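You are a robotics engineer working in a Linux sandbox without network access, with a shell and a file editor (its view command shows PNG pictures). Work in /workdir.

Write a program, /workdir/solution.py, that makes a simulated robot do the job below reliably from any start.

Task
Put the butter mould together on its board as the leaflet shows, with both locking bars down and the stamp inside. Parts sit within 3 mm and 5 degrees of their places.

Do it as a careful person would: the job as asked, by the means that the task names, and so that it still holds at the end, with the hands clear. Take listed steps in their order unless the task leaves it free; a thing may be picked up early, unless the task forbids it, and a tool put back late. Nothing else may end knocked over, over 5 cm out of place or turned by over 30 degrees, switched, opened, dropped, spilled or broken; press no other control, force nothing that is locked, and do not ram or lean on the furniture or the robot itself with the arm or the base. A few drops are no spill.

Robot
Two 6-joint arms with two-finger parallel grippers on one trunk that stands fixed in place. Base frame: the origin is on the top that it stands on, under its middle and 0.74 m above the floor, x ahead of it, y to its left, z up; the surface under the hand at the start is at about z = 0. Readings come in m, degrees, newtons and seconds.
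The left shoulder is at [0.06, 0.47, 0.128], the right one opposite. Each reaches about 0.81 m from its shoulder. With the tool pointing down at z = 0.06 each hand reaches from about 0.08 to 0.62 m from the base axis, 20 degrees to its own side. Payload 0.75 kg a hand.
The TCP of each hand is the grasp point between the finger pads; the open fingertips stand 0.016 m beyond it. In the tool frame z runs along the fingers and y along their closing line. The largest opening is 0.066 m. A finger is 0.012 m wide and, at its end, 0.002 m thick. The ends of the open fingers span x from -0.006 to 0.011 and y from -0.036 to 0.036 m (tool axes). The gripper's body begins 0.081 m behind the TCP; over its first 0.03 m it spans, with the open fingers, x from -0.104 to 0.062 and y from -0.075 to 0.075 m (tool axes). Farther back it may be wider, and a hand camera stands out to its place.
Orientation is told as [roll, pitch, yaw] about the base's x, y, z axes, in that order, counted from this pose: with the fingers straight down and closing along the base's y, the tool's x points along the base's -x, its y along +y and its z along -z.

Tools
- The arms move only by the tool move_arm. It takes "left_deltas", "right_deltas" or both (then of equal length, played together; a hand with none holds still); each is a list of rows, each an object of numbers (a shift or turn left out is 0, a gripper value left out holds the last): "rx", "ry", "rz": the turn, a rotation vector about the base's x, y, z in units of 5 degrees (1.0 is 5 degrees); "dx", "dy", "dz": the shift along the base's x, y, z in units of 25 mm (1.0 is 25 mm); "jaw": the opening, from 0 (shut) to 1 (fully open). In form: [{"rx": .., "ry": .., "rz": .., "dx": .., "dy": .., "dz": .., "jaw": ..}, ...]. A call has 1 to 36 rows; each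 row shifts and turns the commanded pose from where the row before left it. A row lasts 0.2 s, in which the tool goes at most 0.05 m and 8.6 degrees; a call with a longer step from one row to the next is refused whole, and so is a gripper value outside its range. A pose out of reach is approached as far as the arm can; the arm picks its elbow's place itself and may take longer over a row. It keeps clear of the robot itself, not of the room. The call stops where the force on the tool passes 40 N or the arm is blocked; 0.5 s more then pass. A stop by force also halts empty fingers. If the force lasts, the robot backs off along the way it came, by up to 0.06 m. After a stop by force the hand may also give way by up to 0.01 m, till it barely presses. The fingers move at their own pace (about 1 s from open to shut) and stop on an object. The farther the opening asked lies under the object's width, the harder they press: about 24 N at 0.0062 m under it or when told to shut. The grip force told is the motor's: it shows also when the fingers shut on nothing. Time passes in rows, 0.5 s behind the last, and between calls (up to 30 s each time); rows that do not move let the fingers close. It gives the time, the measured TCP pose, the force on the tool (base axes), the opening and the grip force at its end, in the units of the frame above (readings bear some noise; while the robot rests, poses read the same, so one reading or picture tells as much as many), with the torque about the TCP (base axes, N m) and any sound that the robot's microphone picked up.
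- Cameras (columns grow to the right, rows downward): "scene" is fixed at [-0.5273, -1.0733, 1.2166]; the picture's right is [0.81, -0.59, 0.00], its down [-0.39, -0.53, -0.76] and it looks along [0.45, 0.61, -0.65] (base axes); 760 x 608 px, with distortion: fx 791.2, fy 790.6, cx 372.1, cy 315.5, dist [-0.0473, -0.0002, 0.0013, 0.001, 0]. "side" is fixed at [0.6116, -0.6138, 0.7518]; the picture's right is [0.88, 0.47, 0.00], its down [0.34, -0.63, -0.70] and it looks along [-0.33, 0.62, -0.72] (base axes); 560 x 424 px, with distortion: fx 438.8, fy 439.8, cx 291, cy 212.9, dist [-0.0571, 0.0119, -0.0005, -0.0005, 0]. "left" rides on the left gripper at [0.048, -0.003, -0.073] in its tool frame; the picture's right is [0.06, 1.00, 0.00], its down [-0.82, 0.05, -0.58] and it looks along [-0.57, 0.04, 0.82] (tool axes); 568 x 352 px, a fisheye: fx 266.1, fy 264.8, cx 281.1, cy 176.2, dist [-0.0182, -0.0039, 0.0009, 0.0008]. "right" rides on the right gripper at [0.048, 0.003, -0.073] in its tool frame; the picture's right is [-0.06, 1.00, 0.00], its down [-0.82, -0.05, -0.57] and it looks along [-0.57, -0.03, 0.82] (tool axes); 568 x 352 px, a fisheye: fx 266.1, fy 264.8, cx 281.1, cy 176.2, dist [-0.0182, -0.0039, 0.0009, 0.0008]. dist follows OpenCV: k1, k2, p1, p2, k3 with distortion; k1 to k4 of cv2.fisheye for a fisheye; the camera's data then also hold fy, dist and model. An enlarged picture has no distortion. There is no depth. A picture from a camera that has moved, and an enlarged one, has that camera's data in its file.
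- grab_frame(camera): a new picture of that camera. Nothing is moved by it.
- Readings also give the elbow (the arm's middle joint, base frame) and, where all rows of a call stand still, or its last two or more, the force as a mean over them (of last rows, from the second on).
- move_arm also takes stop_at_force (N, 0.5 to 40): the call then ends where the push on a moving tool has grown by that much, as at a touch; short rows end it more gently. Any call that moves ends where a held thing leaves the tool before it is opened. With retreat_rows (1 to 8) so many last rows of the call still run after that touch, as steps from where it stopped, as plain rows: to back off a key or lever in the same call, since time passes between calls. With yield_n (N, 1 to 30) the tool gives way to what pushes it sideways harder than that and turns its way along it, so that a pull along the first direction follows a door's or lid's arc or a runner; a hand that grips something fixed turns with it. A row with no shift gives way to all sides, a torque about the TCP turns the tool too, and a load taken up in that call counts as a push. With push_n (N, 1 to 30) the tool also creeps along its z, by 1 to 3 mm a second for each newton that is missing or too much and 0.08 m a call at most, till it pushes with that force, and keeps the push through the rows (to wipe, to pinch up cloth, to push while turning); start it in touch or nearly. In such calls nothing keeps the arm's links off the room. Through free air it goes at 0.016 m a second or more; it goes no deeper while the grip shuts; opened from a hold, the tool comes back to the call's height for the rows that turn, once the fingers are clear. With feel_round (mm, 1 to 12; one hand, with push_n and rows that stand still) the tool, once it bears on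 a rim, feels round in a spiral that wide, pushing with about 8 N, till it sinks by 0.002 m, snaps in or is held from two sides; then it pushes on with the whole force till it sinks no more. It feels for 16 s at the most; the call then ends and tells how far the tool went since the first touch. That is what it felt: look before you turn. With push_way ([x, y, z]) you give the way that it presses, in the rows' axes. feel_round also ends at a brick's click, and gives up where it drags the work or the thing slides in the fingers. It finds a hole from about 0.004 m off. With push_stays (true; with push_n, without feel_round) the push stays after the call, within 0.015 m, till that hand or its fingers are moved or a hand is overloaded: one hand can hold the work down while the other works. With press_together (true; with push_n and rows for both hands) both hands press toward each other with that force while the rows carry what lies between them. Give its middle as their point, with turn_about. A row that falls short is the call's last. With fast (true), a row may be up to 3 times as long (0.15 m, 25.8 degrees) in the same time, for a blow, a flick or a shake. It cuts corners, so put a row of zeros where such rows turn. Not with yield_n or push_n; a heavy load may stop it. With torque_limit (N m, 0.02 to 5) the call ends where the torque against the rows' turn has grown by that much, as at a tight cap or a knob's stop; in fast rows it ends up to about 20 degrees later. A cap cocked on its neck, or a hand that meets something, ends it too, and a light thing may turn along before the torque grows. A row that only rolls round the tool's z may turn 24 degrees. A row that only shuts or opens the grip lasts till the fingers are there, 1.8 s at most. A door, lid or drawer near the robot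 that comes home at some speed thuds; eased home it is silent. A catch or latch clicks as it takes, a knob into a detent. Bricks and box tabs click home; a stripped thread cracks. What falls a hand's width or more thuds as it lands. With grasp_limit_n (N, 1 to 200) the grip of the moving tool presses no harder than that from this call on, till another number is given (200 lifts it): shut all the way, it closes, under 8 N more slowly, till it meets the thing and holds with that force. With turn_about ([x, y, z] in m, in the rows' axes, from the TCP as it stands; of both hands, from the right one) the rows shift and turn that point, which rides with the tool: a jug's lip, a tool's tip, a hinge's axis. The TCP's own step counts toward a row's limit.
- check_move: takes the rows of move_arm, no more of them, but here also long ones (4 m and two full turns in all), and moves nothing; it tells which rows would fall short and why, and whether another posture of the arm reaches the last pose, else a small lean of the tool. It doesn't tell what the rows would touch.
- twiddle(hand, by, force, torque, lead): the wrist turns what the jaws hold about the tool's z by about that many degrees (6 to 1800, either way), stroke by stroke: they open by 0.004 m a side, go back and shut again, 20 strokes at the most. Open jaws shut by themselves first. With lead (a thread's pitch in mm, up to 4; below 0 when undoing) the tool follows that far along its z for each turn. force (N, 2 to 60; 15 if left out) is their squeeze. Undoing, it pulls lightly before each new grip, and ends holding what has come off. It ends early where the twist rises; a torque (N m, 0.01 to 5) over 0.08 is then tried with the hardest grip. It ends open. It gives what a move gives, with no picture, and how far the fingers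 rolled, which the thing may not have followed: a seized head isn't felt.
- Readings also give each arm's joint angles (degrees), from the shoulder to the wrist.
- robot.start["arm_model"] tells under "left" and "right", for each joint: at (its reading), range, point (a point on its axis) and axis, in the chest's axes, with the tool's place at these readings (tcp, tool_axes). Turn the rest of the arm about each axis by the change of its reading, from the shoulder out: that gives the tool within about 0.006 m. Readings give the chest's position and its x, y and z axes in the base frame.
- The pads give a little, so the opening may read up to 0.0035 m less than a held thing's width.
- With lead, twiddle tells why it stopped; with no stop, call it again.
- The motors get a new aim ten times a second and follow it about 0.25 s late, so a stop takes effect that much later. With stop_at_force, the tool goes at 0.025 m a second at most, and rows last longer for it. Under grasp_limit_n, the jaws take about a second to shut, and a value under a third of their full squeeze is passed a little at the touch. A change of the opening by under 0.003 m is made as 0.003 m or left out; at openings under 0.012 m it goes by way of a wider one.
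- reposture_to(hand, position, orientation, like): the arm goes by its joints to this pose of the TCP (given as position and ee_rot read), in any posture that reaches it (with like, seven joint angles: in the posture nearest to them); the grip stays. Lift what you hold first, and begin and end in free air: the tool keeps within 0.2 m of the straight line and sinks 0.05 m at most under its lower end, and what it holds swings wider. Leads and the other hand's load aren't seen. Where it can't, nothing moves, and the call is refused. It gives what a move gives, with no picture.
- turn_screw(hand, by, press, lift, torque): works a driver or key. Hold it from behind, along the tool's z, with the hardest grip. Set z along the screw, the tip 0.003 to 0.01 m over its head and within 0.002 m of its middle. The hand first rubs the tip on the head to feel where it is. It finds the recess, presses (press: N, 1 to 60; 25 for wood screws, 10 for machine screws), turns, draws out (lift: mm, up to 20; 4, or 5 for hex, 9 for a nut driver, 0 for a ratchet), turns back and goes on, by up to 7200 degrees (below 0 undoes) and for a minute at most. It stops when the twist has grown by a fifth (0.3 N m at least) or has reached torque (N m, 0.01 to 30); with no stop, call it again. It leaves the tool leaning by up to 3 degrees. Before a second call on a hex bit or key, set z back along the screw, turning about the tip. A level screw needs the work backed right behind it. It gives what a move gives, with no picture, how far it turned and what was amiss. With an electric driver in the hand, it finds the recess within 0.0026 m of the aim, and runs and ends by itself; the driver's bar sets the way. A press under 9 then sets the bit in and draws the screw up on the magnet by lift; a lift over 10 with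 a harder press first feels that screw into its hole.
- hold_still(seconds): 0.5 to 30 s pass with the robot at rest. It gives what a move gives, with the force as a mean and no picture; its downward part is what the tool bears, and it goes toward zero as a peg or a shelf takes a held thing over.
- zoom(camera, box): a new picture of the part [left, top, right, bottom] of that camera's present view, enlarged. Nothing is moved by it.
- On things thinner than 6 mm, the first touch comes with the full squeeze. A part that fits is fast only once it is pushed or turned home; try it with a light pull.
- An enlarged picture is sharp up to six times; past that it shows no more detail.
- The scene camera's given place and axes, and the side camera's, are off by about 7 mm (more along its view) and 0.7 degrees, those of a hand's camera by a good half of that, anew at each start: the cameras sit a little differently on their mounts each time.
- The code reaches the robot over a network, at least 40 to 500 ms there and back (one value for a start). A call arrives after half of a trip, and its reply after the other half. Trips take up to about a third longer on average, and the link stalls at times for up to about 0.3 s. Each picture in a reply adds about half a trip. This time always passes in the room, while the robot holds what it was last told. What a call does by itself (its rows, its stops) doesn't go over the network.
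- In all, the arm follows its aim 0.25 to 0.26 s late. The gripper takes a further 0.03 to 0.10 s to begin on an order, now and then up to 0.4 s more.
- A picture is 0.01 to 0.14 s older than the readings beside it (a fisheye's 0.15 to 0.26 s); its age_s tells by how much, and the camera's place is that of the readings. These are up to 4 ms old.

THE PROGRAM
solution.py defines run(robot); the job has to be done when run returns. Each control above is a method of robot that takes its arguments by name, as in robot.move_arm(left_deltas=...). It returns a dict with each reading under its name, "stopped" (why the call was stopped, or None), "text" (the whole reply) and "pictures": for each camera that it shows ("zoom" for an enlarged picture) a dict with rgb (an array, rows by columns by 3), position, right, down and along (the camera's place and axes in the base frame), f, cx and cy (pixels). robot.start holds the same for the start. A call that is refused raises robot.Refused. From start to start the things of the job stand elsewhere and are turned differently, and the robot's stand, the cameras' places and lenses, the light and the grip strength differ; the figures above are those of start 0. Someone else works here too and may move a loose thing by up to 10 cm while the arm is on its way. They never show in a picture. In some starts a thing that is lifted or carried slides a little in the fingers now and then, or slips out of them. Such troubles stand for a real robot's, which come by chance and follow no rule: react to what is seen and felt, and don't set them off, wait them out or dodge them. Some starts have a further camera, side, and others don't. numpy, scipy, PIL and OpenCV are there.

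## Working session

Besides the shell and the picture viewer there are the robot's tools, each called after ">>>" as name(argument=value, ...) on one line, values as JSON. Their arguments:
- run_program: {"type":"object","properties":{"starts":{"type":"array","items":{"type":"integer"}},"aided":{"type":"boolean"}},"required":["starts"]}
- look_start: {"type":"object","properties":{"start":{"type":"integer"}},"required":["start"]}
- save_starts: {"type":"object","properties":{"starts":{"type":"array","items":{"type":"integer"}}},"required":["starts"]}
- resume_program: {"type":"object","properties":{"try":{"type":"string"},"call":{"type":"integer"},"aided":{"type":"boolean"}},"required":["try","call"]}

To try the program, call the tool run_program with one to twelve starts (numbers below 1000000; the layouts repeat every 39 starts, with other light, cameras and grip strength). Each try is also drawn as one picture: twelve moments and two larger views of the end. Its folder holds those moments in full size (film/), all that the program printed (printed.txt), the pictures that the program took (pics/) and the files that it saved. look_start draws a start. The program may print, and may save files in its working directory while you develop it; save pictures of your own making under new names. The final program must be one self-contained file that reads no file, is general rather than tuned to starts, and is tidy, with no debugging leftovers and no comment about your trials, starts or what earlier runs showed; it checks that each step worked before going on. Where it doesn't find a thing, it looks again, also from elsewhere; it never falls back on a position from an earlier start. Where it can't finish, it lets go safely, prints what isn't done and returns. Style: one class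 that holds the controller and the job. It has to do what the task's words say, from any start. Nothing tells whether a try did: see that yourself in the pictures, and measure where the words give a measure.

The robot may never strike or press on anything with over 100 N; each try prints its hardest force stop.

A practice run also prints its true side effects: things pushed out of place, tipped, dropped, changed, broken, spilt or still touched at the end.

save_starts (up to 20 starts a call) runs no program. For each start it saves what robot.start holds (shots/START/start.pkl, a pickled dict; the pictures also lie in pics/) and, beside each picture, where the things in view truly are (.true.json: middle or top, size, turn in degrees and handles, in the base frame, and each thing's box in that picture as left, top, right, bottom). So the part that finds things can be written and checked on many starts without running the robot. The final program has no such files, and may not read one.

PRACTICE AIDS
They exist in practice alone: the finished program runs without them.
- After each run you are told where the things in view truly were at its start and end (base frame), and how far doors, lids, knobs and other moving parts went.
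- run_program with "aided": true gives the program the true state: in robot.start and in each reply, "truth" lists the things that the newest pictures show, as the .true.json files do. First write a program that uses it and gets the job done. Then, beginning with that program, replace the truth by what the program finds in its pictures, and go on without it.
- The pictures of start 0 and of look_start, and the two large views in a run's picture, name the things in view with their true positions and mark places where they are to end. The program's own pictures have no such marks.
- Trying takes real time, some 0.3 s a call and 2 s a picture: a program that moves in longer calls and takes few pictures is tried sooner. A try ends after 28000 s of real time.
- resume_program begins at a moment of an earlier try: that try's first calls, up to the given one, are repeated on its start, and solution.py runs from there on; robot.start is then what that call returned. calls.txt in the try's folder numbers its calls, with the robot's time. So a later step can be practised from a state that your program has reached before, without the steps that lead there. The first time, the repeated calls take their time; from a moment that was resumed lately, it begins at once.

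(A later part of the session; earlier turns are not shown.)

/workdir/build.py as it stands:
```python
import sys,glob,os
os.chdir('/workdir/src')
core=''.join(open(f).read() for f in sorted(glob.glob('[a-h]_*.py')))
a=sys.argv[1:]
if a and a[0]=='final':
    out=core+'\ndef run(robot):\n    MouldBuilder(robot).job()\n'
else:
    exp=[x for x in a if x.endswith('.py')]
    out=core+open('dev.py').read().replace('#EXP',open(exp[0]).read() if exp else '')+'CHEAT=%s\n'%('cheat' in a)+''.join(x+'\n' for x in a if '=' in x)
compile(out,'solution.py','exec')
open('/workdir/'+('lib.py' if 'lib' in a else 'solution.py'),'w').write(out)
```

```bash
cd /workdir && for s in 12 1 14 9; do echo == $s; grep -v "look \|step" runs/018_start$s/out.txt | cut -c1-200; done
```

```text
== 12
  12   47 SCAN sssllrrxxx lost [] bo(251,25,-28) en(222,-296,160) st(435,208,145) ba(425,35,92) ba(323,-182,76) si(185,228,-168) si(332,362,99) en(126,-176,36)
  23   69 SCAN sssllrrxxx lost [] bo(252,24,-28) en(222,-297,160) st(435,208,145) ba(425,35,92) ba(323,-183,76) si(185,227,-168) si(332,362,99) en(126,-176,36)
  23   70 PLAN side left lean 0>0 up [-0.  0.  1.] [ 0.  0. 41.] from [0.332 0.362] to [0.269 0.058 0.014] 
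  32   85 TOPPLE side
  32   85 FORGET side [ 0.332  0.362 -0.   ]
  32   85 SAY Looking again toppled
  45  107 SCAN llssssrrxxxx lost [] bo(252,24,-28) en(223,-297,160) st(436,208,146) ba(425,35,92) ba(323,-183,76) si(184,227,-169) en(126,-177,36) si(327,362,102 up[-0. -1. -0.])
  45  110 PLAN side left lean 34>56 up [-0. -1. -0.] [ 9. -7. 30.] from [0.327 0.362] to [0.34  0.14  0.105] RELAY
  78  163 SETDOWN [ 1.    -0.    -0.006] low -0.1 [ 0.2 -4.3  7.2]
  83  172 PLAN side left lean 50>40 up [1. 0. 0.] [ 0.  0. 41.] from [0.341 0.138] to [-0.024  0.228  0.   ] RELAY
 119  229 SETDOWN [-0.003 -0.003  1.   ] low 0.7 [-2.4 -0.9  8.4]
 124  235 RIGHTED side
 136  266 SCAN sssllrrxxx lost [] bo(254,24,-28) en(224,-297,159) st(438,208,145) ba(427,34,92) ba(325,-183,76) si(170,227,-166) en(128,-177,36) si(-29,229,-133)
 136  266 PLAN bar right lean 0>0 up [-0. -0.  1.] [ 0.  0. 25.] from [ 0.325 -0.183] to [ 0.327 -0.015  0.056] 
 146  283 TOPPLE bar
 146  283 FORGET bar [ 0.325 -0.183 -0.   ]
 146  283 SAY Looking again toppled
 159  304 SCAN rrssssllxxxx lost [] bo(254,24,-28) en(225,-297,159) st(438,208,145) ba(427,34,92) si(170,227,-166) en(128,-177,36) si(-28,229,-133) ba(300,-176,76 up[-0. -1. -0.])
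 159  308 PLAN bar right lean 26>64 up [-0. -1. -0.] [ 7. -8. 14.] from [ 0.3   -0.176] to [ 0.444 -0.108  0.064] RELAY
 192  351 SETDOWN [1.    0.008 0.002] low -0.6 [0.5 1.5 3.8]
 197  360 PLAN bar right lean 50>40 up [ 1. -0.  0.] [20.  0. 25.] from [ 0.444 -0.109] to [ 0.412 -0.16   0.   ] RELAY
 230  409 SETDOWN [-0.008  0.     1.   ] low -0.5 [-0.8 -1.6  5.2]
 235  414 RIGHTED bar
 247  431 SCAN sssllrrxxx lost [] bo(254,24,-28) en(225,-297,160) st(438,208,145) ba(427,35,92) si(170,227,-166) en(128,-177,36) si(-28,229,-133) ba(413,-158,-108)
 247  431 PLAN stamp left lean 0>0 up [-0. -0.  1.] [ 0.  0. 73.] from [0.438 0.208] to [0.254 0.024 0.022] 
 265  460 TOPPLE stamp
 265  460 FORGET stamp [ 0.438  0.208 -0.   ]
 265  460 SAY Looking again toppled
 278  479 SCAN ssssllrrxxxx lost [] bo(254,25,-28) en(225,-296,159) ba(427,35,92) si(170,227,-166) en(128,-176,36) si(-28,230,-133) ba(413,-158,-108) st(460,225,145 up[-0.    0.98 -0.2 ])
 278  482 PLAN stamp left lean 46>56 up [-0.    0.98 -0.2 ] [ 0.  0. 73.] from [0.46  0.225] to [0.392 0.236 0.   ] RELAY
 314  534 SETDOWN [ 0.006 -0.002  1.   ] low -0.6 [0.3 0.1 7.4]
 319  540 RIGHTED stamp
 319  540 END sim 353.400 robot wall 447.681
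== 1
  12   50 SCAN sssllrrxxx lost [] bo(209,-44,-23) en(195,-211,161) en(62,-237,137) ba(262,-369,164) st(396,199,78) ba(360,-268,22) si(103,245,-49) si(399,345,37)
  23   72 SCAN sssllrrxxx lost [] bo(209,-44,-23) en(195,-211,161) en(62,-237,136) ba(262,-369,164) st(396,199,78) ba(360,-268,22) si(103,245,-49) si(399,345,37)
  23   73 PLAN bar right lean 0>0 up [-0. -0.  1.] [ 0.  0. 25.] from [ 0.36  -0.268] to [ 0.285 -0.076  0.056] 
  31   87 TOPPLE bar
  31   87 FORGET bar [ 0.36  -0.268 -0.   ]
  31   87 SAY Looking again toppled
  44  111 SCAN rrssssllxxxx lost [] bo(209,-44,-23) en(195,-211,161) en(62,-237,136) ba(262,-369,164) st(396,199,79) si(103,244,-49) si(399,345,37) ba(348,-235,22)
  44  112 RIGHTED bar
  54  134 SCAN sssllrrxxx lost [] bo(209,-44,-23) en(195,-211,161) en(62,-238,136) ba(262,-369,164) st(396,198,78) si(103,244,-49) si(399,345,37) ba(348,-235,22)
  54  135 PLAN stamp left lean 8>8 up [ 0. -0.  1.] [ 0.  0. 73.] from [0.396 0.198] to [ 0.209 -0.044  0.022] 
  59  144 FORGET stamp [0.396 0.198 0.   ]
  59  144 SAY Looking again the stamp is not where it was
  72  165 SCAN llssssrrxxxx lost [] bo(209,-44,-23) en(196,-210,161) en(62,-237,137) ba(262,-369,164) si(103,244,-49) si(400,345,37) ba(348,-234,22) st(344,187,74)
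  72  165 PLAN stamp left lean 8>8 up [-0. -0.  1.] [ 0.  0. 73.] from [0.344 0.187] to [ 0.209 -0.044  0.022] 
  88  192 TOPPLE stamp
  88  192 FORGET stamp [ 0.344  0.187 -0.   ]
  88  192 SAY Looking again toppled
 101  219 SCAN ssssllrrxxxx lost [] bo(209,-44,-23) en(195,-211,161) en(62,-237,137) ba(262,-369,164) si(103,244,-49) si(400,345,37) ba(348,-235,22) st(312,198,73 up[ 0.   -0.98 -0.2 ])
 101  231 PLAN stamp left lean 46>56 up [ 0.   -0.98 -0.2 ] [ 0.  0. 73.] from [0.312 0.198] to [-0.04   0.216  0.   ] RELAY
 134  306 SETDOWN [ 0.001 -0.001  1.   ] low -0.9 [-0.4 -1.4  4.6]
 139  312 RIGHTED stamp
 143  317 FORGET side [ 0.104  0.245 -0.   ]
 150  332 SCAN sssllrrxxx lost [] bo(208,-44,-23) en(195,-211,161) en(61,-238,136) ba(261,-370,164) si(399,345,37) ba(347,-235,22) st(-38,216,-40) si(92,187,-48 up[ 0. -1.  0.])
 150  333 PLAN side left lean 0>0 up [ 0. -0.  1.] [ 0.  0. 41.] from [0.399 0.345] to [ 0.223 -0.009  0.014] 
 157  348 TOPPLE side
 157  348 FORGET side [ 0.399  0.345 -0.   ]
 157  348 SAY Looking again toppled
 170  371 SCAN llssssrrxxxx lost [] bo(208,-44,-23) en(195,-211,161) en(61,-238,137) ba(261,-369,164) ba(347,-235,22) st(-39,216,-40) si(92,188,-48 up[ 0. -1.  0.]) si(398,345,37 up[ 0. -1. -0.])
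 170  375 PLAN side left lean 34>56 up [ 0. -1. -0.] [-9. -7. 30.] from [0.398 0.345] to [0.312 0.1   0.105] RELAY
 204  427 SETDOWN [-1.     0.004 -0.004] low -1.4 [-0.3  0.1  3.6]
 209  438 PLAN side left lean 66>24 up [-1. -0. -0.] [ 0.  0. 41.] from [0.311 0.099] to [0.34  0.132 0.   ] RELAY
 240  492 SETDOWN [0.003 0.005 1.   ] low -0.6 [1.9 1.4 4.4]
 245  498 RIGHTED side
 245  498 END sim 321.900 robot wall 395.258
== 14
  12   51 SCAN sssllrrxxx lost [] bo(195,4,1) ba(393,-36,60) si(305,172,171) en(128,-206,163) en(134,-159,-1) si(279,355,-59) st(423,340,11) ba(414,-219,177)
  23   74 SCAN sssllrrxxx lost [] bo(195,4,1) ba(394,-36,60) si(305,172,171) en(128,-206,163) en(134,-159,-1) si(279,355,-59) st(423,340,11) ba(414,-219,177)
  23   75 PLAN stamp left lean 0>0 up [0. 0. 1.] [ 0.  0. 73.] from [0.423 0.34 ] to [0.195 0.004 0.022] 
  44  112 TOPPLE stamp
  44  112 FORGET stamp [ 0.423  0.34  -0.   ]
  44  112 SAY Looking again toppled
  57  139 SCAN ssssllrrxxxx lost [] bo(195,4,1) ba(393,-36,60) si(305,172,171) en(128,-206,162) en(134,-159,-1) si(280,355,-59) ba(414,-219,177) st(421,370,10 up[-0.   -0.98 -0.2 ])
  57  140 PLAN stamp left lean 46>56 up [-0.   -0.98 -0.2 ] [ 0.  0. 73.] from [0.421 0.37 ] to [0.008 0.248 0.   ] RELAY
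  88  191 SETDOWN [-0.001 -0.001  1.   ] low 0.3 [-1.7 -2.2  8.3]
  93  197 RIGHTED stamp
 104  217 SCAN sssllrrxxx lost [] bo(195,4,1) ba(393,-36,60) si(305,172,171) en(128,-206,162) en(134,-159,-1) si(279,355,-59) ba(414,-219,177) st(7,248,-26)
 104  218 PLAN side left lean 0>0 up [-0. -0.  1.] [ 0.  0. 41.] from [0.305 0.172] to [0.194 0.042 0.014] 
 110  235 TOPPLE side
 110  235 FORGET side [ 0.305  0.172 -0.   ]
 110  235 SAY Looking again toppled
 123  271 SCAN llssssrrxxxx lost [] bo(195,4,1) ba(393,-36,60) en(128,-207,163) en(134,-159,-1) si(279,354,-59) ba(414,-219,177) st(7,247,-26) si(305,172,171 up[-0. -1. -0.])
 123  275 PLAN side left lean 34>56 up [-0. -1. -0.] [ 9. -7. 30.] from [0.305 0.172] to [0.22  0.204 0.105] RELAY
 154  323 SETDOWN [ 1.     0.003 -0.002] low -0.8 [0.  0.2 4.2]
 159  332 PLAN side right lean 58>32 up [ 1. -0.  0.] [20.  0. 41.] from [0.221 0.204] to [ 0.288 -0.212  0.   ] RELAY
 183  367 SAY Looking again the right arm finds no way
 193  385 SCAN sssllrrxxx lost [] bo(195,4,1) ba(394,-36,60) en(128,-206,163) en(134,-159,-1) si(279,355,-59) ba(414,-219,177) st(7,248,-26) si(273,39,-177 up[ 0.87 -0.27  0.42])
 193  386 PLAN side right lean 35>32 up [ 0.87 -0.27  0.42] [20.  0. 41.] from [0.273 0.039] to [ 0.372 -0.152  0.   ] RELAY
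 210  420 SETDOWN [-0.008 -0.004  1.   ] low -1.3 [-2.  -0.8  4.2]
 215  426 RIGHTED side
 227  444 SCAN sssllrrxxx lost [] bo(195,4,1) ba(393,-36,60) en(128,-206,162) en(134,-159,-1) si(279,355,-59) ba(414,-219,177) st(7,248,-26) si(372,-151,176)
 227  444 PLAN bar right lean 8>8 up [-0. -0.  1.] [ 0.  0. 25.] from [ 0.393 -0.036] to [0.278 0.007 0.056] 
 235  456 TOPPLE bar
 235  456 FORGET bar [ 0.393 -0.036 -0.   ]
 235  456 SAY Looking again toppled
 248  476 SCAN rrssssllxxxx lost [] bo(190,4,1) en(128,-206,162) en(134,-159,-1) si(279,355,-59) ba(414,-219,177) st(7,248,-26) si(373,-151,176) ba(422,-51,58 up[0. 1. 0.])
 248  477 PLAN bar right lean 34>56 up [0. 1. 0.] [ 1.  7. 14.] from [ 0.422 -0.051] to [0.388 0.144 0.064] RELAY
 287  531 SETDOWN [-1.    -0.006 -0.002] low 1.0 [-3.7 -5.   5.4]
 292  542 PLAN bar left lean 50>40 up [-1. -0. -0.] [ 0.  0. 25.] from [0.389 0.146] to [0.384 0.124 0.   ] RELAY
 325  599 SETDOWN [0.005 0.005 1.   ] low -0.7 [0.9 0.3 4.7]
 330  604 RIGHTED bar
 330  604 END sim 406.300 robot wall 505.764
== 9
  12   54 SCAN sssllrrxxx lost [] bo(196,-73,-81) en(71,-272,170) en(164,-264,18) ba(354,-341,155) si(364,341,-167) ba(386,-148,54) si(202,238,101) st(376,186,21)
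  23   79 SCAN sssllrrxxx lost [] bo(196,-73,-81) en(71,-272,170) en(164,-264,18) ba(354,-341,155) si(364,341,-167) ba(386,-148,54) si(202,238,101) st(376,186,21)
  23   80 PLAN side left lean 8>8 up [ 0. -0.  1.] [ 0.  0. 41.] from [0.202 0.238] to [ 0.234 -0.067  0.014] 
  32   97 TOPPLE side
  32   97 FORGET side [0.202 0.238 0.   ]
  32   97 SAY Looking again toppled
  45  130 SCAN llssssrrxxxx lost [] bo(196,-73,-81) en(71,-272,170) en(164,-264,18) ba(354,-340,156) si(364,341,-167) ba(386,-147,54) st(376,187,21) si(201,238,101 up[ 0. -1. -0.])
  45  133 PLAN side left lean 18>72 up [ 0. -1. -0.] [ 5. -9. 30.] from [0.201 0.238] to [0.24  0.224 0.105] RELAY
  77  200 SETDOWN [ 1.     0.001 -0.005] low -0.2 [ 0.3 -1.   5.6]
  82  218 PLAN side left lean 50>40 up [ 1. -0.  0.] [ 0.  0. 41.] from [0.239 0.225] to [-0.032  0.236  0.   ] RELAY
 113  287 SETDOWN [ 0.    -0.002  1.   ] low -0.0 [-1.4 -1.   9.8]
 118  293 RIGHTED side
 130  316 SCAN sssllrrxxx lost [] bo(196,-73,-81) en(71,-272,170) en(164,-264,18) ba(355,-340,156) si(364,341,-167) ba(386,-147,54) st(376,187,21) si(-31,238,-134)
 130  317 PLAN bar right lean 0>0 up [ 0. -0.  1.] [ 0.  0. 25.] from [ 0.386 -0.147] to [ 0.21  -0.155  0.056] 
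 141  339 TOPPLE bar
 141  339 FORGET bar [ 0.386 -0.147  0.   ]
 141  339 SAY Looking again toppled
 154  363 SCAN rrssssllxxxx lost [] bo(197,-73,-81) en(71,-272,170) en(164,-264,18) ba(355,-341,156) si(364,341,-167) st(376,187,21) si(-30,238,-134) ba(364,-131,54 up[-0. -1. -0.])
 154  366 PLAN bar right lean 26>64 up [-0. -1. -0.] [ 7. -8. 14.] from [ 0.364 -0.131] to [0.172 0.208 0.064] RELAY
 189  425 SETDOWN [1.    0.004 0.003] low -1.6 [-0.5  0.   4.1]
 194  435 PLAN bar left lean 50>40 up [ 1. -0. -0.] [ 0.  0. 25.] from [0.171 0.209] to [ 0.324 -0.052  0.   ] RELAY
 229  500 SETDOWN [-0.01  -0.002  1.   ] low -1.5 [-1.7  2.7  5.6]
 234  508 RIGHTED bar
 246  530 SCAN sssllrrxxx lost [] bo(197,-73,-81) en(72,-272,171) en(164,-264,18) ba(355,-341,156) si(364,341,-167) st(376,186,21) si(-31,238,-134) ba(326,-54,101)
 246  531 PLAN stamp left lean 16>16 up [0. 0. 1.] [ 0.  0. 73.] from [0.376 0.186] to [ 0.197 -0.073  0.022] 
 249  537 FORGET stamp [0.376 0.186 0.   ]
 249  537 SAY Looking again the stamp is not where it was
 261  558 SCAN llssssrrxxxx lost [] bo(197,-73,-81) en(72,-272,170) en(164,-264,18) ba(355,-341,156) si(365,341,-167) si(-30,238,-134) ba(327,-53,101) st(373,268,22)
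 261  558 PLAN stamp left lean 16>16 up [ 0. -0.  1.] [ 0.  0. 73.] from [0.373 0.268] to [ 0.197 -0.073  0.022] 
 277  589 TOPPLE stamp
 277  589 FORGET stamp [ 0.373  0.268 -0.   ]
 277  589 SAY Looking again toppled
 282  595 FORGET side [ 0.365  0.341 -0.   ]
 290  623 SCAN ssssllrrxxxx lost [] bo(197,-73,-81) en(72,-272,170) en(164,-264,18) ba(355,-340,156) si(-30,238,-134) ba(327,-53,101) st(378,273,33) si(365,342,-167 up[-0.  1.  0.])
 290  624 RIGHTED stamp
 290  624 END sim 450.100 robot wall 514.865
```

```bash
cd /workdir && cat vs.py; sed -n '/101  231/,/150  332/p' runs/018_start1/out.txt | cut -c1-220; awk '$1>100 && $1<142' runs/018_start1/sends.txt
```

```text
import sys,cv2,numpy as np,glob
d=sorted(glob.glob('runs/%s*'%sys.argv[1]))[0]
ims=[]
for n in sys.argv[2:]:
    i=cv2.imread(d+'/o/%04d.jpg'%int(n));cv2.putText(i,n,(5,25),0,0.9,(0,255,255),2);ims.append(i)
W=max(i.shape[1] for i in ims);rows=[];cur=[]
W=max(W,1700)
for i in ims:
    if sum(c.shape[1] for c in cur)+i.shape[1]>W+10: rows.append(cur);cur=[]
    cur.append(i)
rows.append(cur)
o=[]
for r in rows:
    h=max(i.shape[0] for i in r);x=np.hstack([np.pad(i,((0,h-i.shape[0]),(0,0),(0,0))) for i in r]);o.append(np.pad(x,((0,0),(0,W+10-x.shape[1]),(0,0))))
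o=np.vstack(o);s=min(1,2000/o.shape[1],1600/o.shape[0])
cv2.imwrite('m.png',cv2.resize(o,None,fx=s,fy=s,interpolation=cv2.INTER_AREA))
 101  231 PLAN stamp left lean 46>56 up [ 0.   -0.98 -0.2 ] [ 0.  0. 73.] from [0.312 0.198] to [-0.04   0.216  0.   ] RELAY
 104  246   look l 1 d [ -0.43   2.18  -1.02 |  0.26  -0.03   0.21]  bo0.98 si1.00 si0.98 st0.99
 106  249   look l 1 d [  0.04   0.10  -0.37 |  0.01   0.13  -0.06]  bo0.96 si1.00 si1.00 st0.99
 110  258   look l 2 d [ -0.06   0.12   0.11 | -0.04   0.02   0.03]  bo0.96 si0.96 si1.00 st0.99
 116  267   look l 2 d [ -0.26   0.60   0.19 |  0.00   0.08   0.02] grip [ -4.54   0.23  -4.99 | -0.35   0.76  -0.22] bo0.95 si1.00 st*0.90 si0.44
 123  292   look l 4 d [  0.70  -1.01   1.48 |  0.67  -2.37   0.52] grip [  2.91   0.36   0.10 |  0.27  -2.28  -0.32] si0.06 st*0.68 bo0.77
 128  299   look l 4 d [  0.73  -0.23  -0.79 | -0.08   0.11  -0.07] grip [  0.19   0.08  -0.10 |  0.09  -0.14  -0.15] si0.07 st*0.77 bo1.00
 134  306 SETDOWN [ 0.001 -0.001  1.   ] low -0.9 [-0.4 -1.4  4.6]
 139  312   look l 2 d [ -0.41   0.51   1.05 | -0.33   0.48   0.37]  si0.02 st0.94 bo0.89
 139  312 RIGHTED stamp
 143  317 FORGET side [ 0.104  0.245 -0.   ]
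 150  332 SCAN sssllrrxxx lost [] bo(208,-44,-23) en(195,-211,161) en(61,-238,136) ba(261,-370,164) si(399,345,37) ba(347,-235,22) st(-38,216,-40) si(92,187,-48 up[ 0. -1.  0.])
103 l 10 1.87 5.67 3.89 -14.89 -15.84 2.25 188.9 249.0 82.6 -0.5 -0.8 0.9 0.0617
105 l 4 5.99 6.11 0.25 8.31 -5.79 -5.2 210.6 244.5 61.2 0.5 -0.7 0.8 0.0467
107 l 2 0.88 1.78 0.05 1.35 -0.56 -0.95 214.3 245.7 54.8 -0.8 0.7 0.8 0.0467
108 l 1 0.04 -0.6 -0.04 0.67 -0.42 -0.57 214.5 242.6 57.9 0.7 -0.2 -1.8 0.0467
111 l 5 8.72 11.65 -3.51 17.93 -4.46 -14.53 254.8 227.7 24.8 -0.3 -0.7 0.0 0.0467
112 l 1 -0.4 0.56 1.0 1.66 0.09 0.27 252.4 231.3 20.4 2.4 -0.8 4.3 0.0467
113 l 1 -0.53 0.0 -0.09 -0.17 0.04 0.23 250.3 229.3 20.6 -0.7 -0.7 7.0 0.0296
114 l 4 0.07 -8.14 -2.04 -13.55 2.62 16.8 246.5 233.0 53.6 -0.3 1.0 -2.0 0.0296
119 l 60 -43.1 51.15 -58.84 -11.27 74.59 97.41 -37.6 223.2 127.9 0.7 2.7 0.3 0.0296
124 l 3 0.38 1.21 1.37 -1.75 -4.85 2.27 -41.4 222.6 105.7 -0.2 -1.1 0.3 0.0296
129 l 2 -0.01 0.74 0.38 -0.11 -1.13 -0.32 -41.6 222.7 98.4 0.0 -0.6 -0.3 0.0296
130 l 1 0.03 0.14 0.3 0.01 -0.45 -0.02 -41.1 223.2 96.0 -1.5 -0.7 1.0 0.0296
131 l 1 -0.01 0.3 0.12 -0.03 -0.42 -0.06 -41.2 223.2 93.2 0.6 0.5 0.8 0.0296
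132 l 1 0.02 0.45 0.04 -0.2 -0.24 -0.02 -41.6 223.5 90.3 -0.1 0.3 -0.2 0.0296
133 l 1 -0.05 0.26 0.1 0.03 -0.37 0.01 -41.7 223.5 87.9 -0.1 0.5 0.3 0.0296
134 l 1 0.07 -0.01 0.08 -0.05 -0.16 -0.02 -41.5 223.5 87.4 -0.4 -1.4 4.6 0.0296
135 l 1 0.01 -0.02 0.04 0.0 -0.02 0.0 -41.4 223.6 87.4 -1.2 -1.4 2.6 0.0296
136 l 1 0.14 0.09 0.04 -0.07 -0.0 0.02 -40.9 223.7 86.9 -0.3 -0.8 1.0 0.0498
137 l 5 0.05 -3.76 -3.44 0.76 8.01 2.03 -39.6 223.8 133.7 0.1 0.1 -1.8 0.0498
140 l 6 0.07 -2.84 -4.56 0.63 7.09 1.36 -39.7 222.6 176.7 -0.6 -0.2 -1.8 0.0498
```

View /workdir/runs/018_start1/film.png

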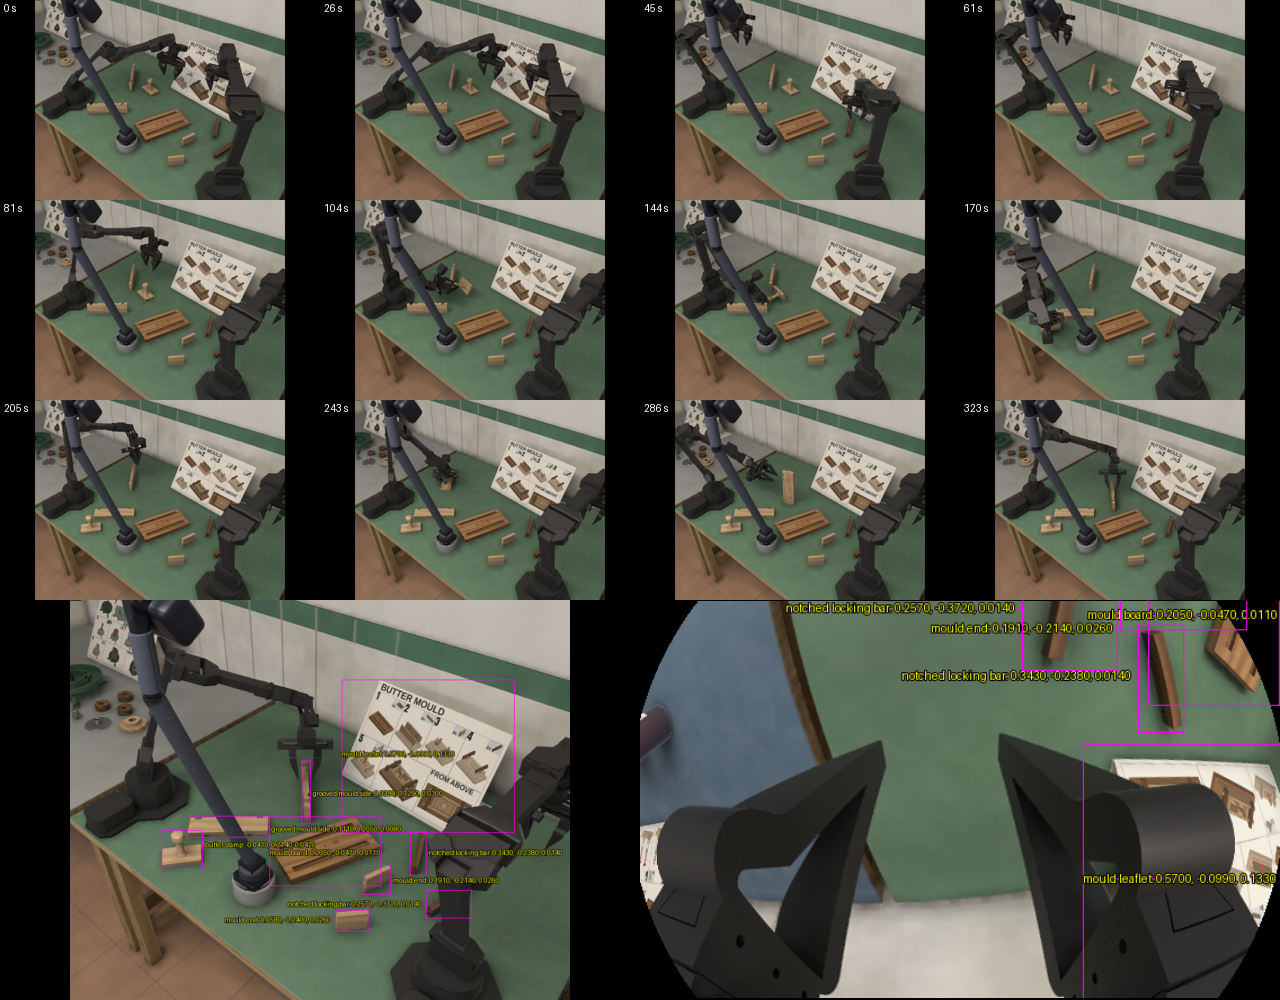

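```bash
cd /workdir && python3 build.py && tail -3 solution.py
```

```text
        d.P(traceback.format_exc()); print(traceback.format_exc()[-600:])
    d.P('END sim',d.robot.last['t'],'robot wall',d.robot.wall)
CHEAT=False
```

>>> run_program(starts=[46,41,44,25,73,14])

```text
start 46: the program ran to its end; ended at 635 s after 314 calls; force stops 0; side effects: none; picture: runs/019_start46/film.png
truly, at the start (base frame, m): mould board middle [0.162, 0.08, 0.011], turned -89.0 degrees; grooved mould side middle [-0.127, 0.076, 0.03], turned 54.0 degrees; mould end middle [0.045, -0.119, 0.026], turned -65.0 degrees; notched locking bar middle [0.225, -0.379, 0.014], turned 25.0 degrees; grooved mould side middle [0.279, 0.2, 0.03], turned -83.0 degrees; mould end middle [-0.044, -0.269, 0.026], turned -77.0 degrees; notched locking bar middle [0.193, -0.148, 0.014], turned 16.0 degrees; butter stamp middle [0.009, 0.218, 0.042], turned -102.0 degrees; mould leaflet middle [0.439, -0.018, 0.133], turned -89.0 degrees
truly, at the end (base frame, m): mould board middle [0.162, 0.082, 0.011], turned -89.0 degrees; grooved mould side middle [0.2, 0.082, 0.044], turned 91.0 degrees; mould end middle [0.162, 0.026, 0.048], turned -90.0 degrees; notched locking bar middle [0.225, -0.379, 0.014], turned 25.0 degrees; grooved mould side middle [0.124, 0.082, 0.044], turned -89.0 degrees; mould end middle [-0.168, 0.015, 0.026], turned 134.0 degrees; notched locking bar middle [0.193, -0.148, 0.014], turned 16.0 degrees; butter stamp middle [0.009, 0.218, 0.042], turned -102.0 degrees
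Looking again: the right arm finds no way.
Looking again: the right arm finds no way.
Looking again: the right arm finds no way.
Looking again: the right arm finds no way.
Looking again: the right arm finds no way.
Looking again: the right arm finds no way.
Looking again: the right arm finds no way.
Looking again: the right arm finds no way.
Giving up: too many setbacks. Not in place: end, bar, bar, stamp.
While clearing away: the right arm finds no way.
While clearing away: the right arm finds no way.
While clearing away: the right arm finds no way.

start 41: the program ran to its end; ended at 867 s after 681 calls; force stops 0; side effects: none; picture: runs/019_start41/film.png
truly, at the start (base frame, m): mould board middle [0.353, 0.009, 0.011], turned -8.0 degrees; grooved mould side middle [0.173, 0.325, 0.03], turned 67.0 degrees; mould end middle [0.161, -0.231, 0.026], turned -92.0 degrees; notched locking bar middle [0.251, -0.16, 0.014], turned -116.0 degrees; grooved mould side middle [0.35, 0.283, 0.03], turned 81.0 degrees; mould end middle [0.248, -0.289, 0.026], turned -94.0 degrees; notched locking bar middle [0.378, -0.338, 0.014], turned -98.0 degrees; butter stamp middle [0.463, 0.316, 0.042], turned -67.0 degrees; mould leaflet middle [0.611, -0.055, 0.133], turned -93.0 degrees
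truly, at the end (base frame, m): mould board middle [0.353, 0.009, 0.011], turned -8.0 degrees; grooved mould side middle [0.347, -0.028, 0.044], turned -8.0 degrees; mould end middle [0.408, 0.001, 0.048], turned -8.0 degrees; notched locking bar middle [0.27, 0.021, 0.07], turned -8.0 degrees; grooved mould side middle [0.358, 0.047, 0.044], turned 172.0 degrees; mould end middle [0.297, 0.018, 0.048], turned -8.0 degrees; notched locking bar middle [0.434, -0.003, 0.07], turned 172.0 degrees; butter stamp middle [0.352, 0.009, 0.064], turned 172.0 degrees
Looking again: the side is the other way round.
Looking again: the side is the other way round.
Looking again: the bar slipped out of the fingers.
Looking again: the bar slipped out of the fingers.
Looking again: the bar slipped out of the fingers.
Looking again: the bar slipped out of the fingers.
The mould is put together.

start 44: the program ran to its end; ended at 666 s after 484 calls; force stops 0; side effects: none; picture: runs/019_start44/film.png
truly, at the start (base frame, m): mould board middle [0.38, -0.011, 0.011], turned 58.0 degrees; grooved mould side middle [0.163, -0.029, 0.03], turned -67.0 degrees; mould end middle [0.134, -0.189, 0.026], turned -90.0 degrees; notched locking bar middle [0.469, -0.242, 0.014], turned -152.0 degrees; grooved mould side middle [0.383, 0.379, 0.03], turned 15.0 degrees; mould end middle [0.36, -0.257, 0.026], turned -96.0 degrees; notched locking bar middle [0.319, -0.366, 0.014], turned -88.0 degrees; butter stamp middle [0.346, 0.216, 0.042], turned 74.0 degrees; mould leaflet middle [0.619, 0.024, 0.133], turned -90.0 degrees
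truly, at the end (base frame, m): mould board middle [0.379, -0.011, 0.011], turned 58.0 degrees; grooved mould side middle [0.412, -0.03, 0.044], turned 58.0 degrees; mould end middle [0.409, 0.037, 0.048], turned -122.0 degrees; notched locking bar middle [0.424, 0.06, 0.07], turned 58.0 degrees; grooved mould side middle [0.347, 0.01, 0.044], turned -122.0 degrees; mould end middle [0.35, -0.058, 0.048], turned -122.0 degrees; notched locking bar middle [0.336, -0.08, 0.07], turned -122.0 degrees; butter stamp middle [0.379, -0.009, 0.064], turned 58.0 degrees
Looking again: the stamp is not where it was.
Looking again: the stamp slipped out of the fingers.
The mould is put together.

start 25: the program ran to its end; ended at 443 s after 424 calls; force stops 0; side effects: none; picture: runs/019_start25/film.png
truly, at the start (base frame, m): mould board middle [0.195, -0.009, 0.011], turned -178.0 degrees; grooved mould side middle [0.21, 0.323, 0.03], turned 87.0 degrees; mould end middle [0.284, -0.143, 0.026], turned -120.0 degrees; notched locking bar middle [0.387, -0.129, 0.014], turned 169.0 degrees; grooved mould side middle [0.376, 0.286, 0.03], turned 41.0 degrees; mould end middle [0.085, -0.167, 0.026], turned -122.0 degrees; notched locking bar middle [0.405, -0.264, 0.014], turned -136.0 degrees; butter stamp middle [0.122, 0.29, 0.042], turned -148.0 degrees; mould leaflet middle [0.599, 0.02, 0.133], turned -91.0 degrees
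truly, at the end (base frame, m): mould board middle [0.195, -0.009, 0.011], turned -178.0 degrees; grooved mould side middle [0.194, 0.029, 0.044], turned -179.0 degrees; mould end middle [0.138, -0.01, 0.048], turned 1.0 degrees; notched locking bar middle [0.277, -0.007, 0.07], turned -179.0 degrees; grooved mould side middle [0.196, -0.047, 0.044], turned 1.0 degrees; mould end middle [0.25, -0.007, 0.048], turned 1.0 degrees; notched locking bar middle [0.111, -0.011, 0.07], turned 1.0 degrees; butter stamp middle [0.194, -0.008, 0.064], turned -179.0 degrees
Looking again: the end slipped out of the fingers.
Looking again: the end slipped out of the fingers.
The mould is put together.

start 73: the program ran to its end; ended at 514 s after 377 calls; force stops 0; side effects: none; picture: runs/019_start73/film.png
truly, at the start (base frame, m): mould board middle [0.295, 0.055, 0.011], turned 14.0 degrees; grooved mould side middle [0.041, -0.108, 0.03], turned 23.0 degrees; mould end middle [0.305, 0.227, 0.026], turned 80.0 degrees; notched locking bar middle [-0.028, 0.141, 0.014], turned -20.0 degrees; grooved mould side middle [0.314, -0.221, 0.03], turned 14.0 degrees; mould end middle [0.287, 0.31, 0.026], turned 79.0 degrees; notched locking bar middle [0.053, 0.179, 0.014], turned 6.0 degrees; butter stamp middle [0.143, -0.3, 0.042], turned -108.0 degrees
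truly, at the end (base frame, m): mould board middle [0.295, 0.055, 0.011], turned 14.0 degrees; grooved mould side middle [0.285, 0.092, 0.044], turned -165.0 degrees; mould end middle [0.35, 0.07, 0.048], turned 15.0 degrees; notched locking bar middle [0.375, 0.077, 0.07], turned 15.0 degrees; grooved mould side middle [0.305, 0.018, 0.044], turned 15.0 degrees; mould end middle [0.241, 0.041, 0.048], turned 15.0 degrees; notched locking bar middle [0.215, 0.035, 0.07], turned 15.0 degrees; butter stamp middle [0.294, 0.054, 0.064], turned 15.0 degrees
The mould is put together.

start 14: the program ran to its end; ended at 452 s after 405 calls; force stops 0; side effects: none; picture: runs/019_start14/film.png
truly, at the start (base frame, m): mould board middle [0.195, 0.005, 0.011], turned 1.0 degrees; grooved mould side middle [0.279, 0.355, 0.03], turned -59.0 degrees; mould end middle [0.134, -0.159, 0.026], turned -91.0 degrees; notched locking bar middle [0.414, -0.219, 0.014], turned 87.0 degrees; grooved mould side middle [0.305, 0.172, 0.03], turned 171.0 degrees; mould end middle [0.128, -0.206, 0.026], turned -107.0 degrees; notched locking bar middle [0.393, -0.036, 0.014], turned -30.0 degrees; butter stamp middle [0.423, 0.341, 0.042], turned 11.0 degrees; mould leaflet middle [0.622, -0.02, 0.133], turned -88.0 degrees
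truly, at the end (base frame, m): mould board middle [0.192, 0.005, 0.011], turned 1.0 degrees; grooved mould side middle [0.193, -0.033, 0.044], turned 1.0 degrees; mould end middle [0.248, 0.007, 0.048], turned 1.0 degrees; notched locking bar middle [0.274, 0.007, 0.07], turned -179.0 degrees; grooved mould side middle [0.191, 0.043, 0.044], turned -179.0 degrees; mould end middle [0.135, 0.004, 0.048], turned -179.0 degrees; notched locking bar middle [0.109, 0.003, 0.07], turned 1.0 degrees; butter stamp middle [0.19, 0.006, 0.064], turned 1.0 degrees
The mould is put together.
```

```bash
cd /workdir; grep -v "look \|step" runs/019_start46/out.txt | cut -c1-200; tail -32 runs/019_start46/sends.txt; ls runs/019_start46; tail -30 runs/019_start46/calls.txt | cut -c1-300
```

```text
  12   59 SCAN sssllrrxxx lost [] bo(164,76,91) ba(195,-152,106) en(-42,-273,13) si(-126,72,54) si(281,196,-83) st(11,214,77) ba(226,-384,115) en(47,-123,25)
  13   64 PLAN side left lean 0>0 up [-0. -0.  1.] [ 0.  0. 41.] from [0.281 0.196] to [0.126 0.075 0.014] 
  50  115 WORK side True calls 15
  53  118 RELEASE [ -0.14   0.14   0.11 | -0.21  -0.19   0.04] [-1.2  4.  13.8] board [163.3  77.2]
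  58  125 PLAN side left lean 8>8 up [ 0. -0.  1.] [ 0.  0. 41.] from [-0.126  0.072] to [0.201 0.078 0.014] 
  95  187 WORK side True calls 13
  98  191 RELEASE [ -0.38   0.40  -0.07 |  0.22   0.24  -0.15] [-1.1  3.1  8.4] board [163.4  77.4]
 103  197 PLAN end right lean 0>0 up [ 0. -0.  1.] [ 0.  0. 38.] from [ 0.047 -0.123] to [0.164 0.021 0.022] 
 153  269 WORK end True calls 27
 156  273 RELEASE [  0.35   0.50  -0.48 |  0.21  -0.57  -0.80] [ 0.  -1.4  9.1] board [162.8  77.3]
 161  280 PLAN end right lean 0>0 up [ 0. -0.  1.] [ 0.  0. 38.] from [-0.042 -0.273] to [-0.168  0.012  0.   ] RELAY
 192  336 SETDOWN [0.    0.003 1.   ] low 0.9 [0.8 1.  7.1]
 197  342 PLAN end left lean 0>0 up [-0.  0.  1.] [ 0.  0. 38.] from [-0.167  0.01 ] to [0.161 0.133 0.022] 
 202  368 SAY Looking again: the right arm finds no way.
 214  387 SCAN sssllrrxxx lost [] bo(163,78,91) ba(194,-153,106) en(-167,10,-136) st(11,213,77) ba(226,-384,115)
 214  387 PLAN end left lean 0>0 up [-0.  0.  1.] [ 0.  0. 38.] from [-0.167  0.01 ] to [0.162 0.134 0.022] 
 217  421 SAY Looking again: the right arm finds no way.
 228  440 SCAN sssllrrxxx lost [] bo(164,78,91) ba(195,-153,106) en(-166,10,-136) st(11,213,77) ba(226,-384,115)
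 228  440 PLAN end left lean 0>0 up [-0.  0.  1.] [ 0.  0. 38.] from [-0.166  0.01 ] to [0.163 0.134 0.022] 
 231  480 SAY Looking again: the right arm finds no way.
 242  496 SCAN sssllrrxxx lost [] bo(164,78,91) ba(195,-153,106) en(-166,10,-136) st(11,213,77) ba(227,-384,115)
 242  497 PLAN end left lean 0>0 up [-0.  0.  1.] [ 0.  0. 38.] from [-0.166  0.01 ] to [0.163 0.134 0.022] 
 245  538 SAY Looking again: the right arm finds no way.
 256  555 SCAN sssllrrxxx lost [] bo(164,77,91) ba(195,-153,106) en(-166,10,-136) st(12,213,77) ba(227,-384,115)
 256  555 PLAN end left lean 0>0 up [-0.  0.  1.] [ 0.  0. 38.] from [-0.166  0.01 ] to [0.163 0.133 0.022] 
 259  605 SAY Looking again: the right arm finds no way.
 270  624 SCAN sssllrrxxx lost [] bo(164,77,91) ba(195,-153,106) en(-166,10,-136) st(11,213,77) ba(227,-384,115)
 270  624 PLAN end left lean 0>0 up [-0.  0.  1.] [ 0.  0. 38.] from [-0.166  0.01 ] to [0.163 0.133 0.022] 
 273  675 SAY Looking again: the right arm finds no way.
 284  692 SCAN sssllrrxxx lost [] bo(164,78,91) ba(195,-153,106) en(-166,10,-136) st(11,213,77) ba(226,-384,115)
 284  692 PLAN end left lean 0>0 up [-0.  0.  1.] [ 0.  0. 38.] from [-0.166  0.01 ] to [0.163 0.134 0.022] 
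 287  742 SAY Looking again: the right arm finds no way.
 298  758 SCAN sssllrrxxx lost [] bo(164,78,91) ba(195,-153,106) en(-166,10,-136) st(11,213,77) ba(227,-384,115)
 298  758 PLAN end left lean 0>0 up [-0.  0.  1.] [ 0.  0. 38.] from [-0.166  0.01 ] to [0.163 0.134 0.022] 
 301  812 SAY Looking again: the right arm finds no way.
 301  812 SAY Giving up: too many setbacks. Not in place: end, bar, bar, stamp.
 306  881 SAY While clearing away: the right arm finds no way.
 310  957 SAY While clearing away: the right arm finds no way.
 314 1041 SAY While clearing away: the right arm finds no way.
 314 1041 END sim 587.400 robot wall 636.206
158 r 1 0.01 0.02 -0.04 -0.14 0.2 0.04 161.5 30.9 64.9 0.7 -0.1 0.3 0.0297
159 r 6 0.03 -0.71 -6.84 0.12 8.68 -0.17 160.7 30.0 106.6 0.5 -0.8 -1.6 0.0297
165 r 76 74.79 -37.14 26.26 3.06 6.78 238.97 -48.0 -261.4 131.0 0.5 -0.1 1.0 0.0416
167 r 4 1.98 3.11 6.33 -1.76 -11.52 4.69 -50.7 -262.5 89.5 0.0 0.6 0.6 0.0269
169 r 5 0.85 7.01 4.88 -0.63 -12.3 1.09 -52.2 -264.4 42.0 0.5 0.7 0.9 0.0269
170 r 1 0.09 0.26 0.04 -0.09 -0.17 0.05 -52.3 -264.5 40.8 -1.0 1.4 4.9 0.0109
171 r 4 0.0 -4.77 -4.61 -0.11 9.43 -0.29 -51.4 -264.8 80.6 0.4 -0.1 -1.6 0.0109
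176 r 38 -3.21 98.12 -179.46 4.68 83.94 143.83 -178.3 24.3 62.3 -2.2 5.5 -0.9 0.0109
181 r 2 -1.27 -4.49 6.96 2.34 -7.32 -1.63 -174.7 26.5 69.4 -1.9 4.8 -0.8 0.0109
182 r 1 0.01 0.16 0.19 -0.6 -0.53 0.3 -173.3 28.1 66.9 0.6 -1.0 0.6 0.0109
183 r 1 0.03 0.23 0.53 0.55 -0.39 -0.67 -174.7 26.1 61.9 -0.8 -0.2 0.4 0.0109
188 r 2 0.04 0.51 1.43 -0.09 -1.02 0.36 -173.2 22.8 49.7 -0.4 0.9 0.6 0.0109
189 r 1 0.01 0.3 0.14 -0.22 -0.4 -0.05 -172.7 23.4 46.2 0.2 0.3 0.4 0.0109
190 r 1 0.0 0.03 0.2 0.03 -0.33 -0.0 -172.9 23.5 44.9 -0.1 0.4 0.8 0.0109
191 r 1 0.03 0.14 0.32 -0.0 -0.45 0.03 -173.1 23.3 42.0 0.2 -0.3 1.2 0.0109
192 r 1 -0.03 0.02 0.14 0.0 -0.16 -0.03 -172.8 23.3 41.1 0.8 1.0 7.1 0.0109
193 r 1 0.01 0.11 -0.21 -0.02 0.51 0.02 -172.4 22.4 41.1 1.3 -2.1 0.9 0.0109
194 r 1 -0.0 -0.03 0.07 0.06 -0.24 0.08 -172.8 22.8 41.0 0.0 0.1 0.8 0.0297
195 r 6 0.07 -0.72 -6.15 -0.12 8.29 0.07 -171.6 19.7 79.8 0.0 -0.5 -1.2 0.0297
202 r 40 -4.7 116.04 -240.26 12.05 112.21 -23.24 -189.4 95.3 139.5 1.0 -1.0 -0.5 0.0297
203 r 1 0.03 0.46 1.4 0.01 -0.9 -0.41 -189.8 95.4 127.1 -1.5 -0.3 -0.6 0.0399
204 r 6 -0.01 0.33 -3.62 0.1 1.69 0.69 -190.3 96.0 143.3 0.1 -0.6 0.5 0.0399
218 r 5 -0.23 -0.58 0.61 0.13 -0.21 -0.14 -188.3 96.3 146.2 0.5 -2.1 0.0 0.0399
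232 r 4 -0.08 1.46 -2.83 -0.04 1.48 0.29 -187.4 96.9 145.6 -0.4 0.3 0.6 0.0399
246 r 4 -0.03 -1.1 1.51 0.06 -0.47 0.03 -186.8 95.6 149.1 0.8 -1.1 0.6 0.0399
260 r 4 0.06 1.54 -2.9 -0.0 1.34 0.21 -187.6 96.1 148.2 -0.5 0.3 -0.3 0.0399
274 r 4 0.04 0.86 0.31 -0.06 -0.05 0.21 -187.7 95.8 137.2 -0.8 1.5 -1.2 0.0399
288 r 5 0.01 -0.31 -0.55 0.08 0.3 0.02 -188.0 95.5 143.5 0.9 1.2 -0.1 0.0399
302 r 5 0.06 -0.72 1.03 -0.06 -0.53 -0.03 -188.3 95.1 145.7 -0.4 0.9 0.1 0.0399
303 r 4 0.0 -0.0 0.0 0.0 0.0 0.0 -188.3 95.1 145.7 -0.2 -0.6 0.7 0.0399
307 r 4 -0.01 0.07 -0.33 -0.05 0.18 -0.01 -188.0 95.2 146.7 -0.3 -0.4 -0.3 0.0399
311 r 4 -0.02 -0.43 0.8 0.08 -0.43 -0.06 -188.0 95.1 147.0 -0.1 0.7 -0.6 0.0399
calls.txt
film
film.png
o
out.txt
pics
printed.txt
sends.txt
solution.py
285 442.1 s check_move
286 451.0 s check_move
287 460.1 s check_move
288 461.2 s move_arm
289 461.5 s zoom
290 461.8 s zoom
291 462.1 s zoom
292 463.5 s zoom
293 463.9 s zoom
294 465.0 s zoom
295 465.4 s zoom
296 466.7 s zoom
297 467.1 s zoom
298 467.4 s zoom
299 480.6 s check_move
300 490.9 s check_move
301 501.2 s check_move
302 502.3 s move_arm
303 503.4 s move_arm
304 515.1 s check_move
305 528.4 s check_move
306 542.6 s check_move
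307 543.8 s move_arm
308 556.9 s check_move
309 572.3 s check_move
310 586.3 s check_move
311 587.4 s move_arm
312 601.9 s check_move
313 619.2 s check_move
314 634.5 s check_move
```

View /workdir/runs/019_start46/film.png

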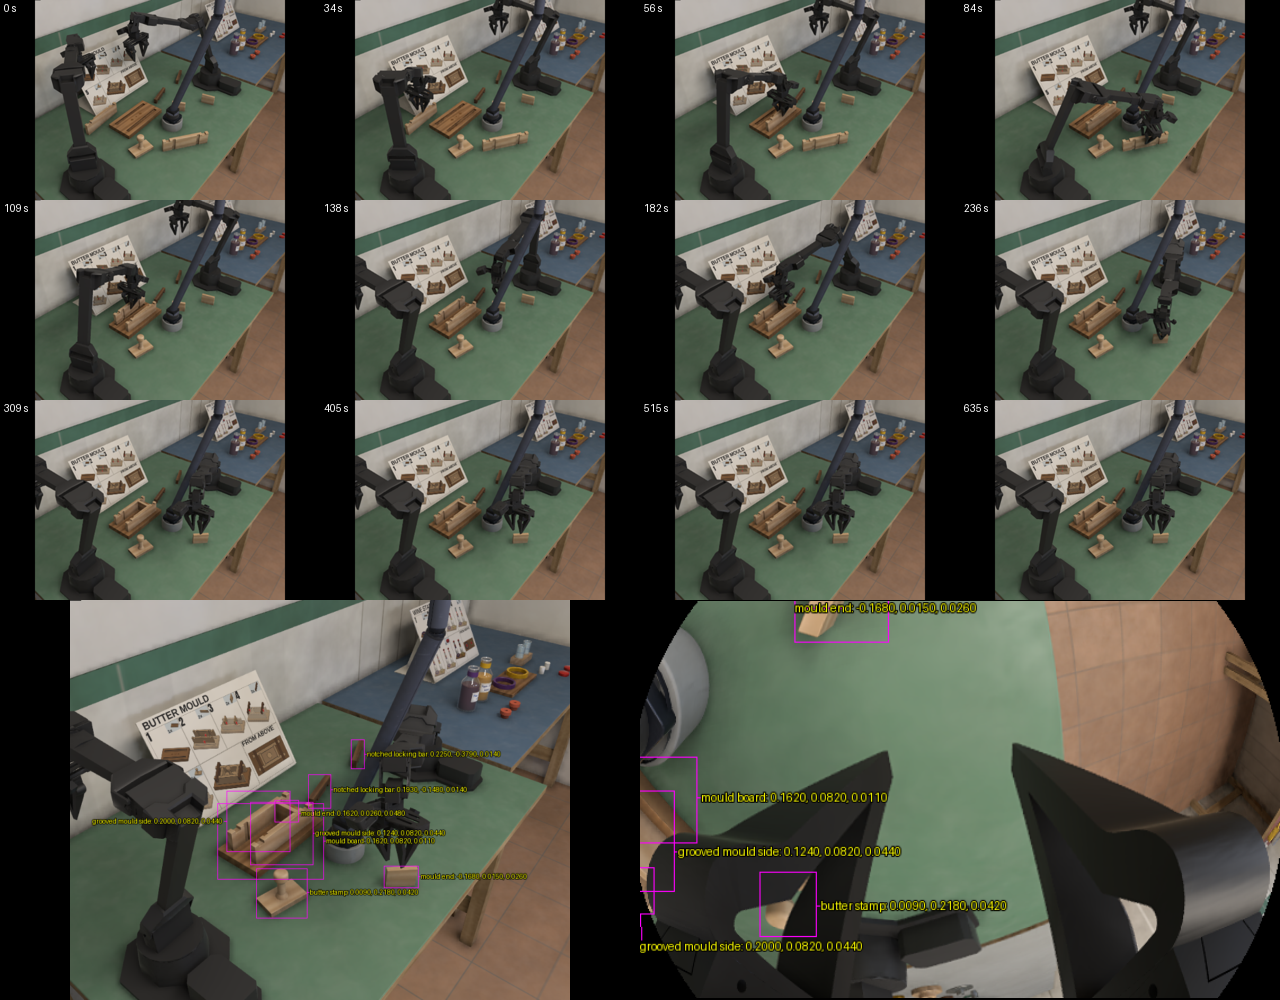

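```bash
cd /workdir && sed -n '192,204p' runs/019_start46/calls.txt; cat t13.py | head -40; cat > solution.py <<'E'
def run(robot):
    r=robot.hold_still(seconds=0.5)
    print(r['text'])
    for d in ({'dy':-1,'dx':0.4},{'dz':1},{'rz':1},{'rz':-1}):
        print(d,robot.check_move(right_deltas=[d]*8)['text'])
E
```

```text
192 236.0 s move_arm
193 236.9 s move_arm
194 238.3 s move_arm
195 240.2 s move_arm
196 240.4 s zoom
197 240.8 s zoom
198 245.7 s check_move
199 247.1 s check_move
200 253.2 s check_move
201 255.4 s move_arm
202 256.3 s move_arm
203 257.4 s move_arm
204 258.6 s move_arm
from lib import *
import pickle
class R: 
    start=pickle.load(open('shots/7/start.pkl','rb')); Refused=Exception
m=MouldBuilder(R)
th=true_things(7); m.parts=true_parts(th); m.board=[p for p in m.parts if p.kind=='board'][0]; m.leaflet=true_leaflet(th); m.lost=[]; m.wall=upright(0.6,0,0,0)
s=[p for p in m.parts if p.kind=='side']; a=max(s,key=lambda p:p.T[0,3]); a.seat=m.free_seats("side")[0]; a.T=m.board.T@a.seat
arm=m.arms[0]; arm.read=MouldBuilder.read_pose({'left_position':[0.1309,0.0713,0.105],'left_ee_rot':[4.2,3.7,-90.8]},'left'); m.update(arm)
part,arm,grip,goal,seat=m.plan('side')
g=raised(part.T@grip.T,0.07)
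print(m.to_polar(arm,arm.tool)*[1/DEG,1,1,1/DEG,1/DEG,1/DEG],m.to_polar(arm,g)*[1/DEG,1,1,1/DEG,1/DEG,1/DEG])
tools=m.route(arm,g)
B=m.obstacles()
c=m.hand_clearance(tools,B,FINGER_POINTS)
for t,x in zip(tools,c): print(np.round(m.to_polar(arm,t)*[1/DEG,1000,1000,1/DEG,1/DEG,1/DEG]),np.round(t[:2,3]*1000),round(x*1000))
```

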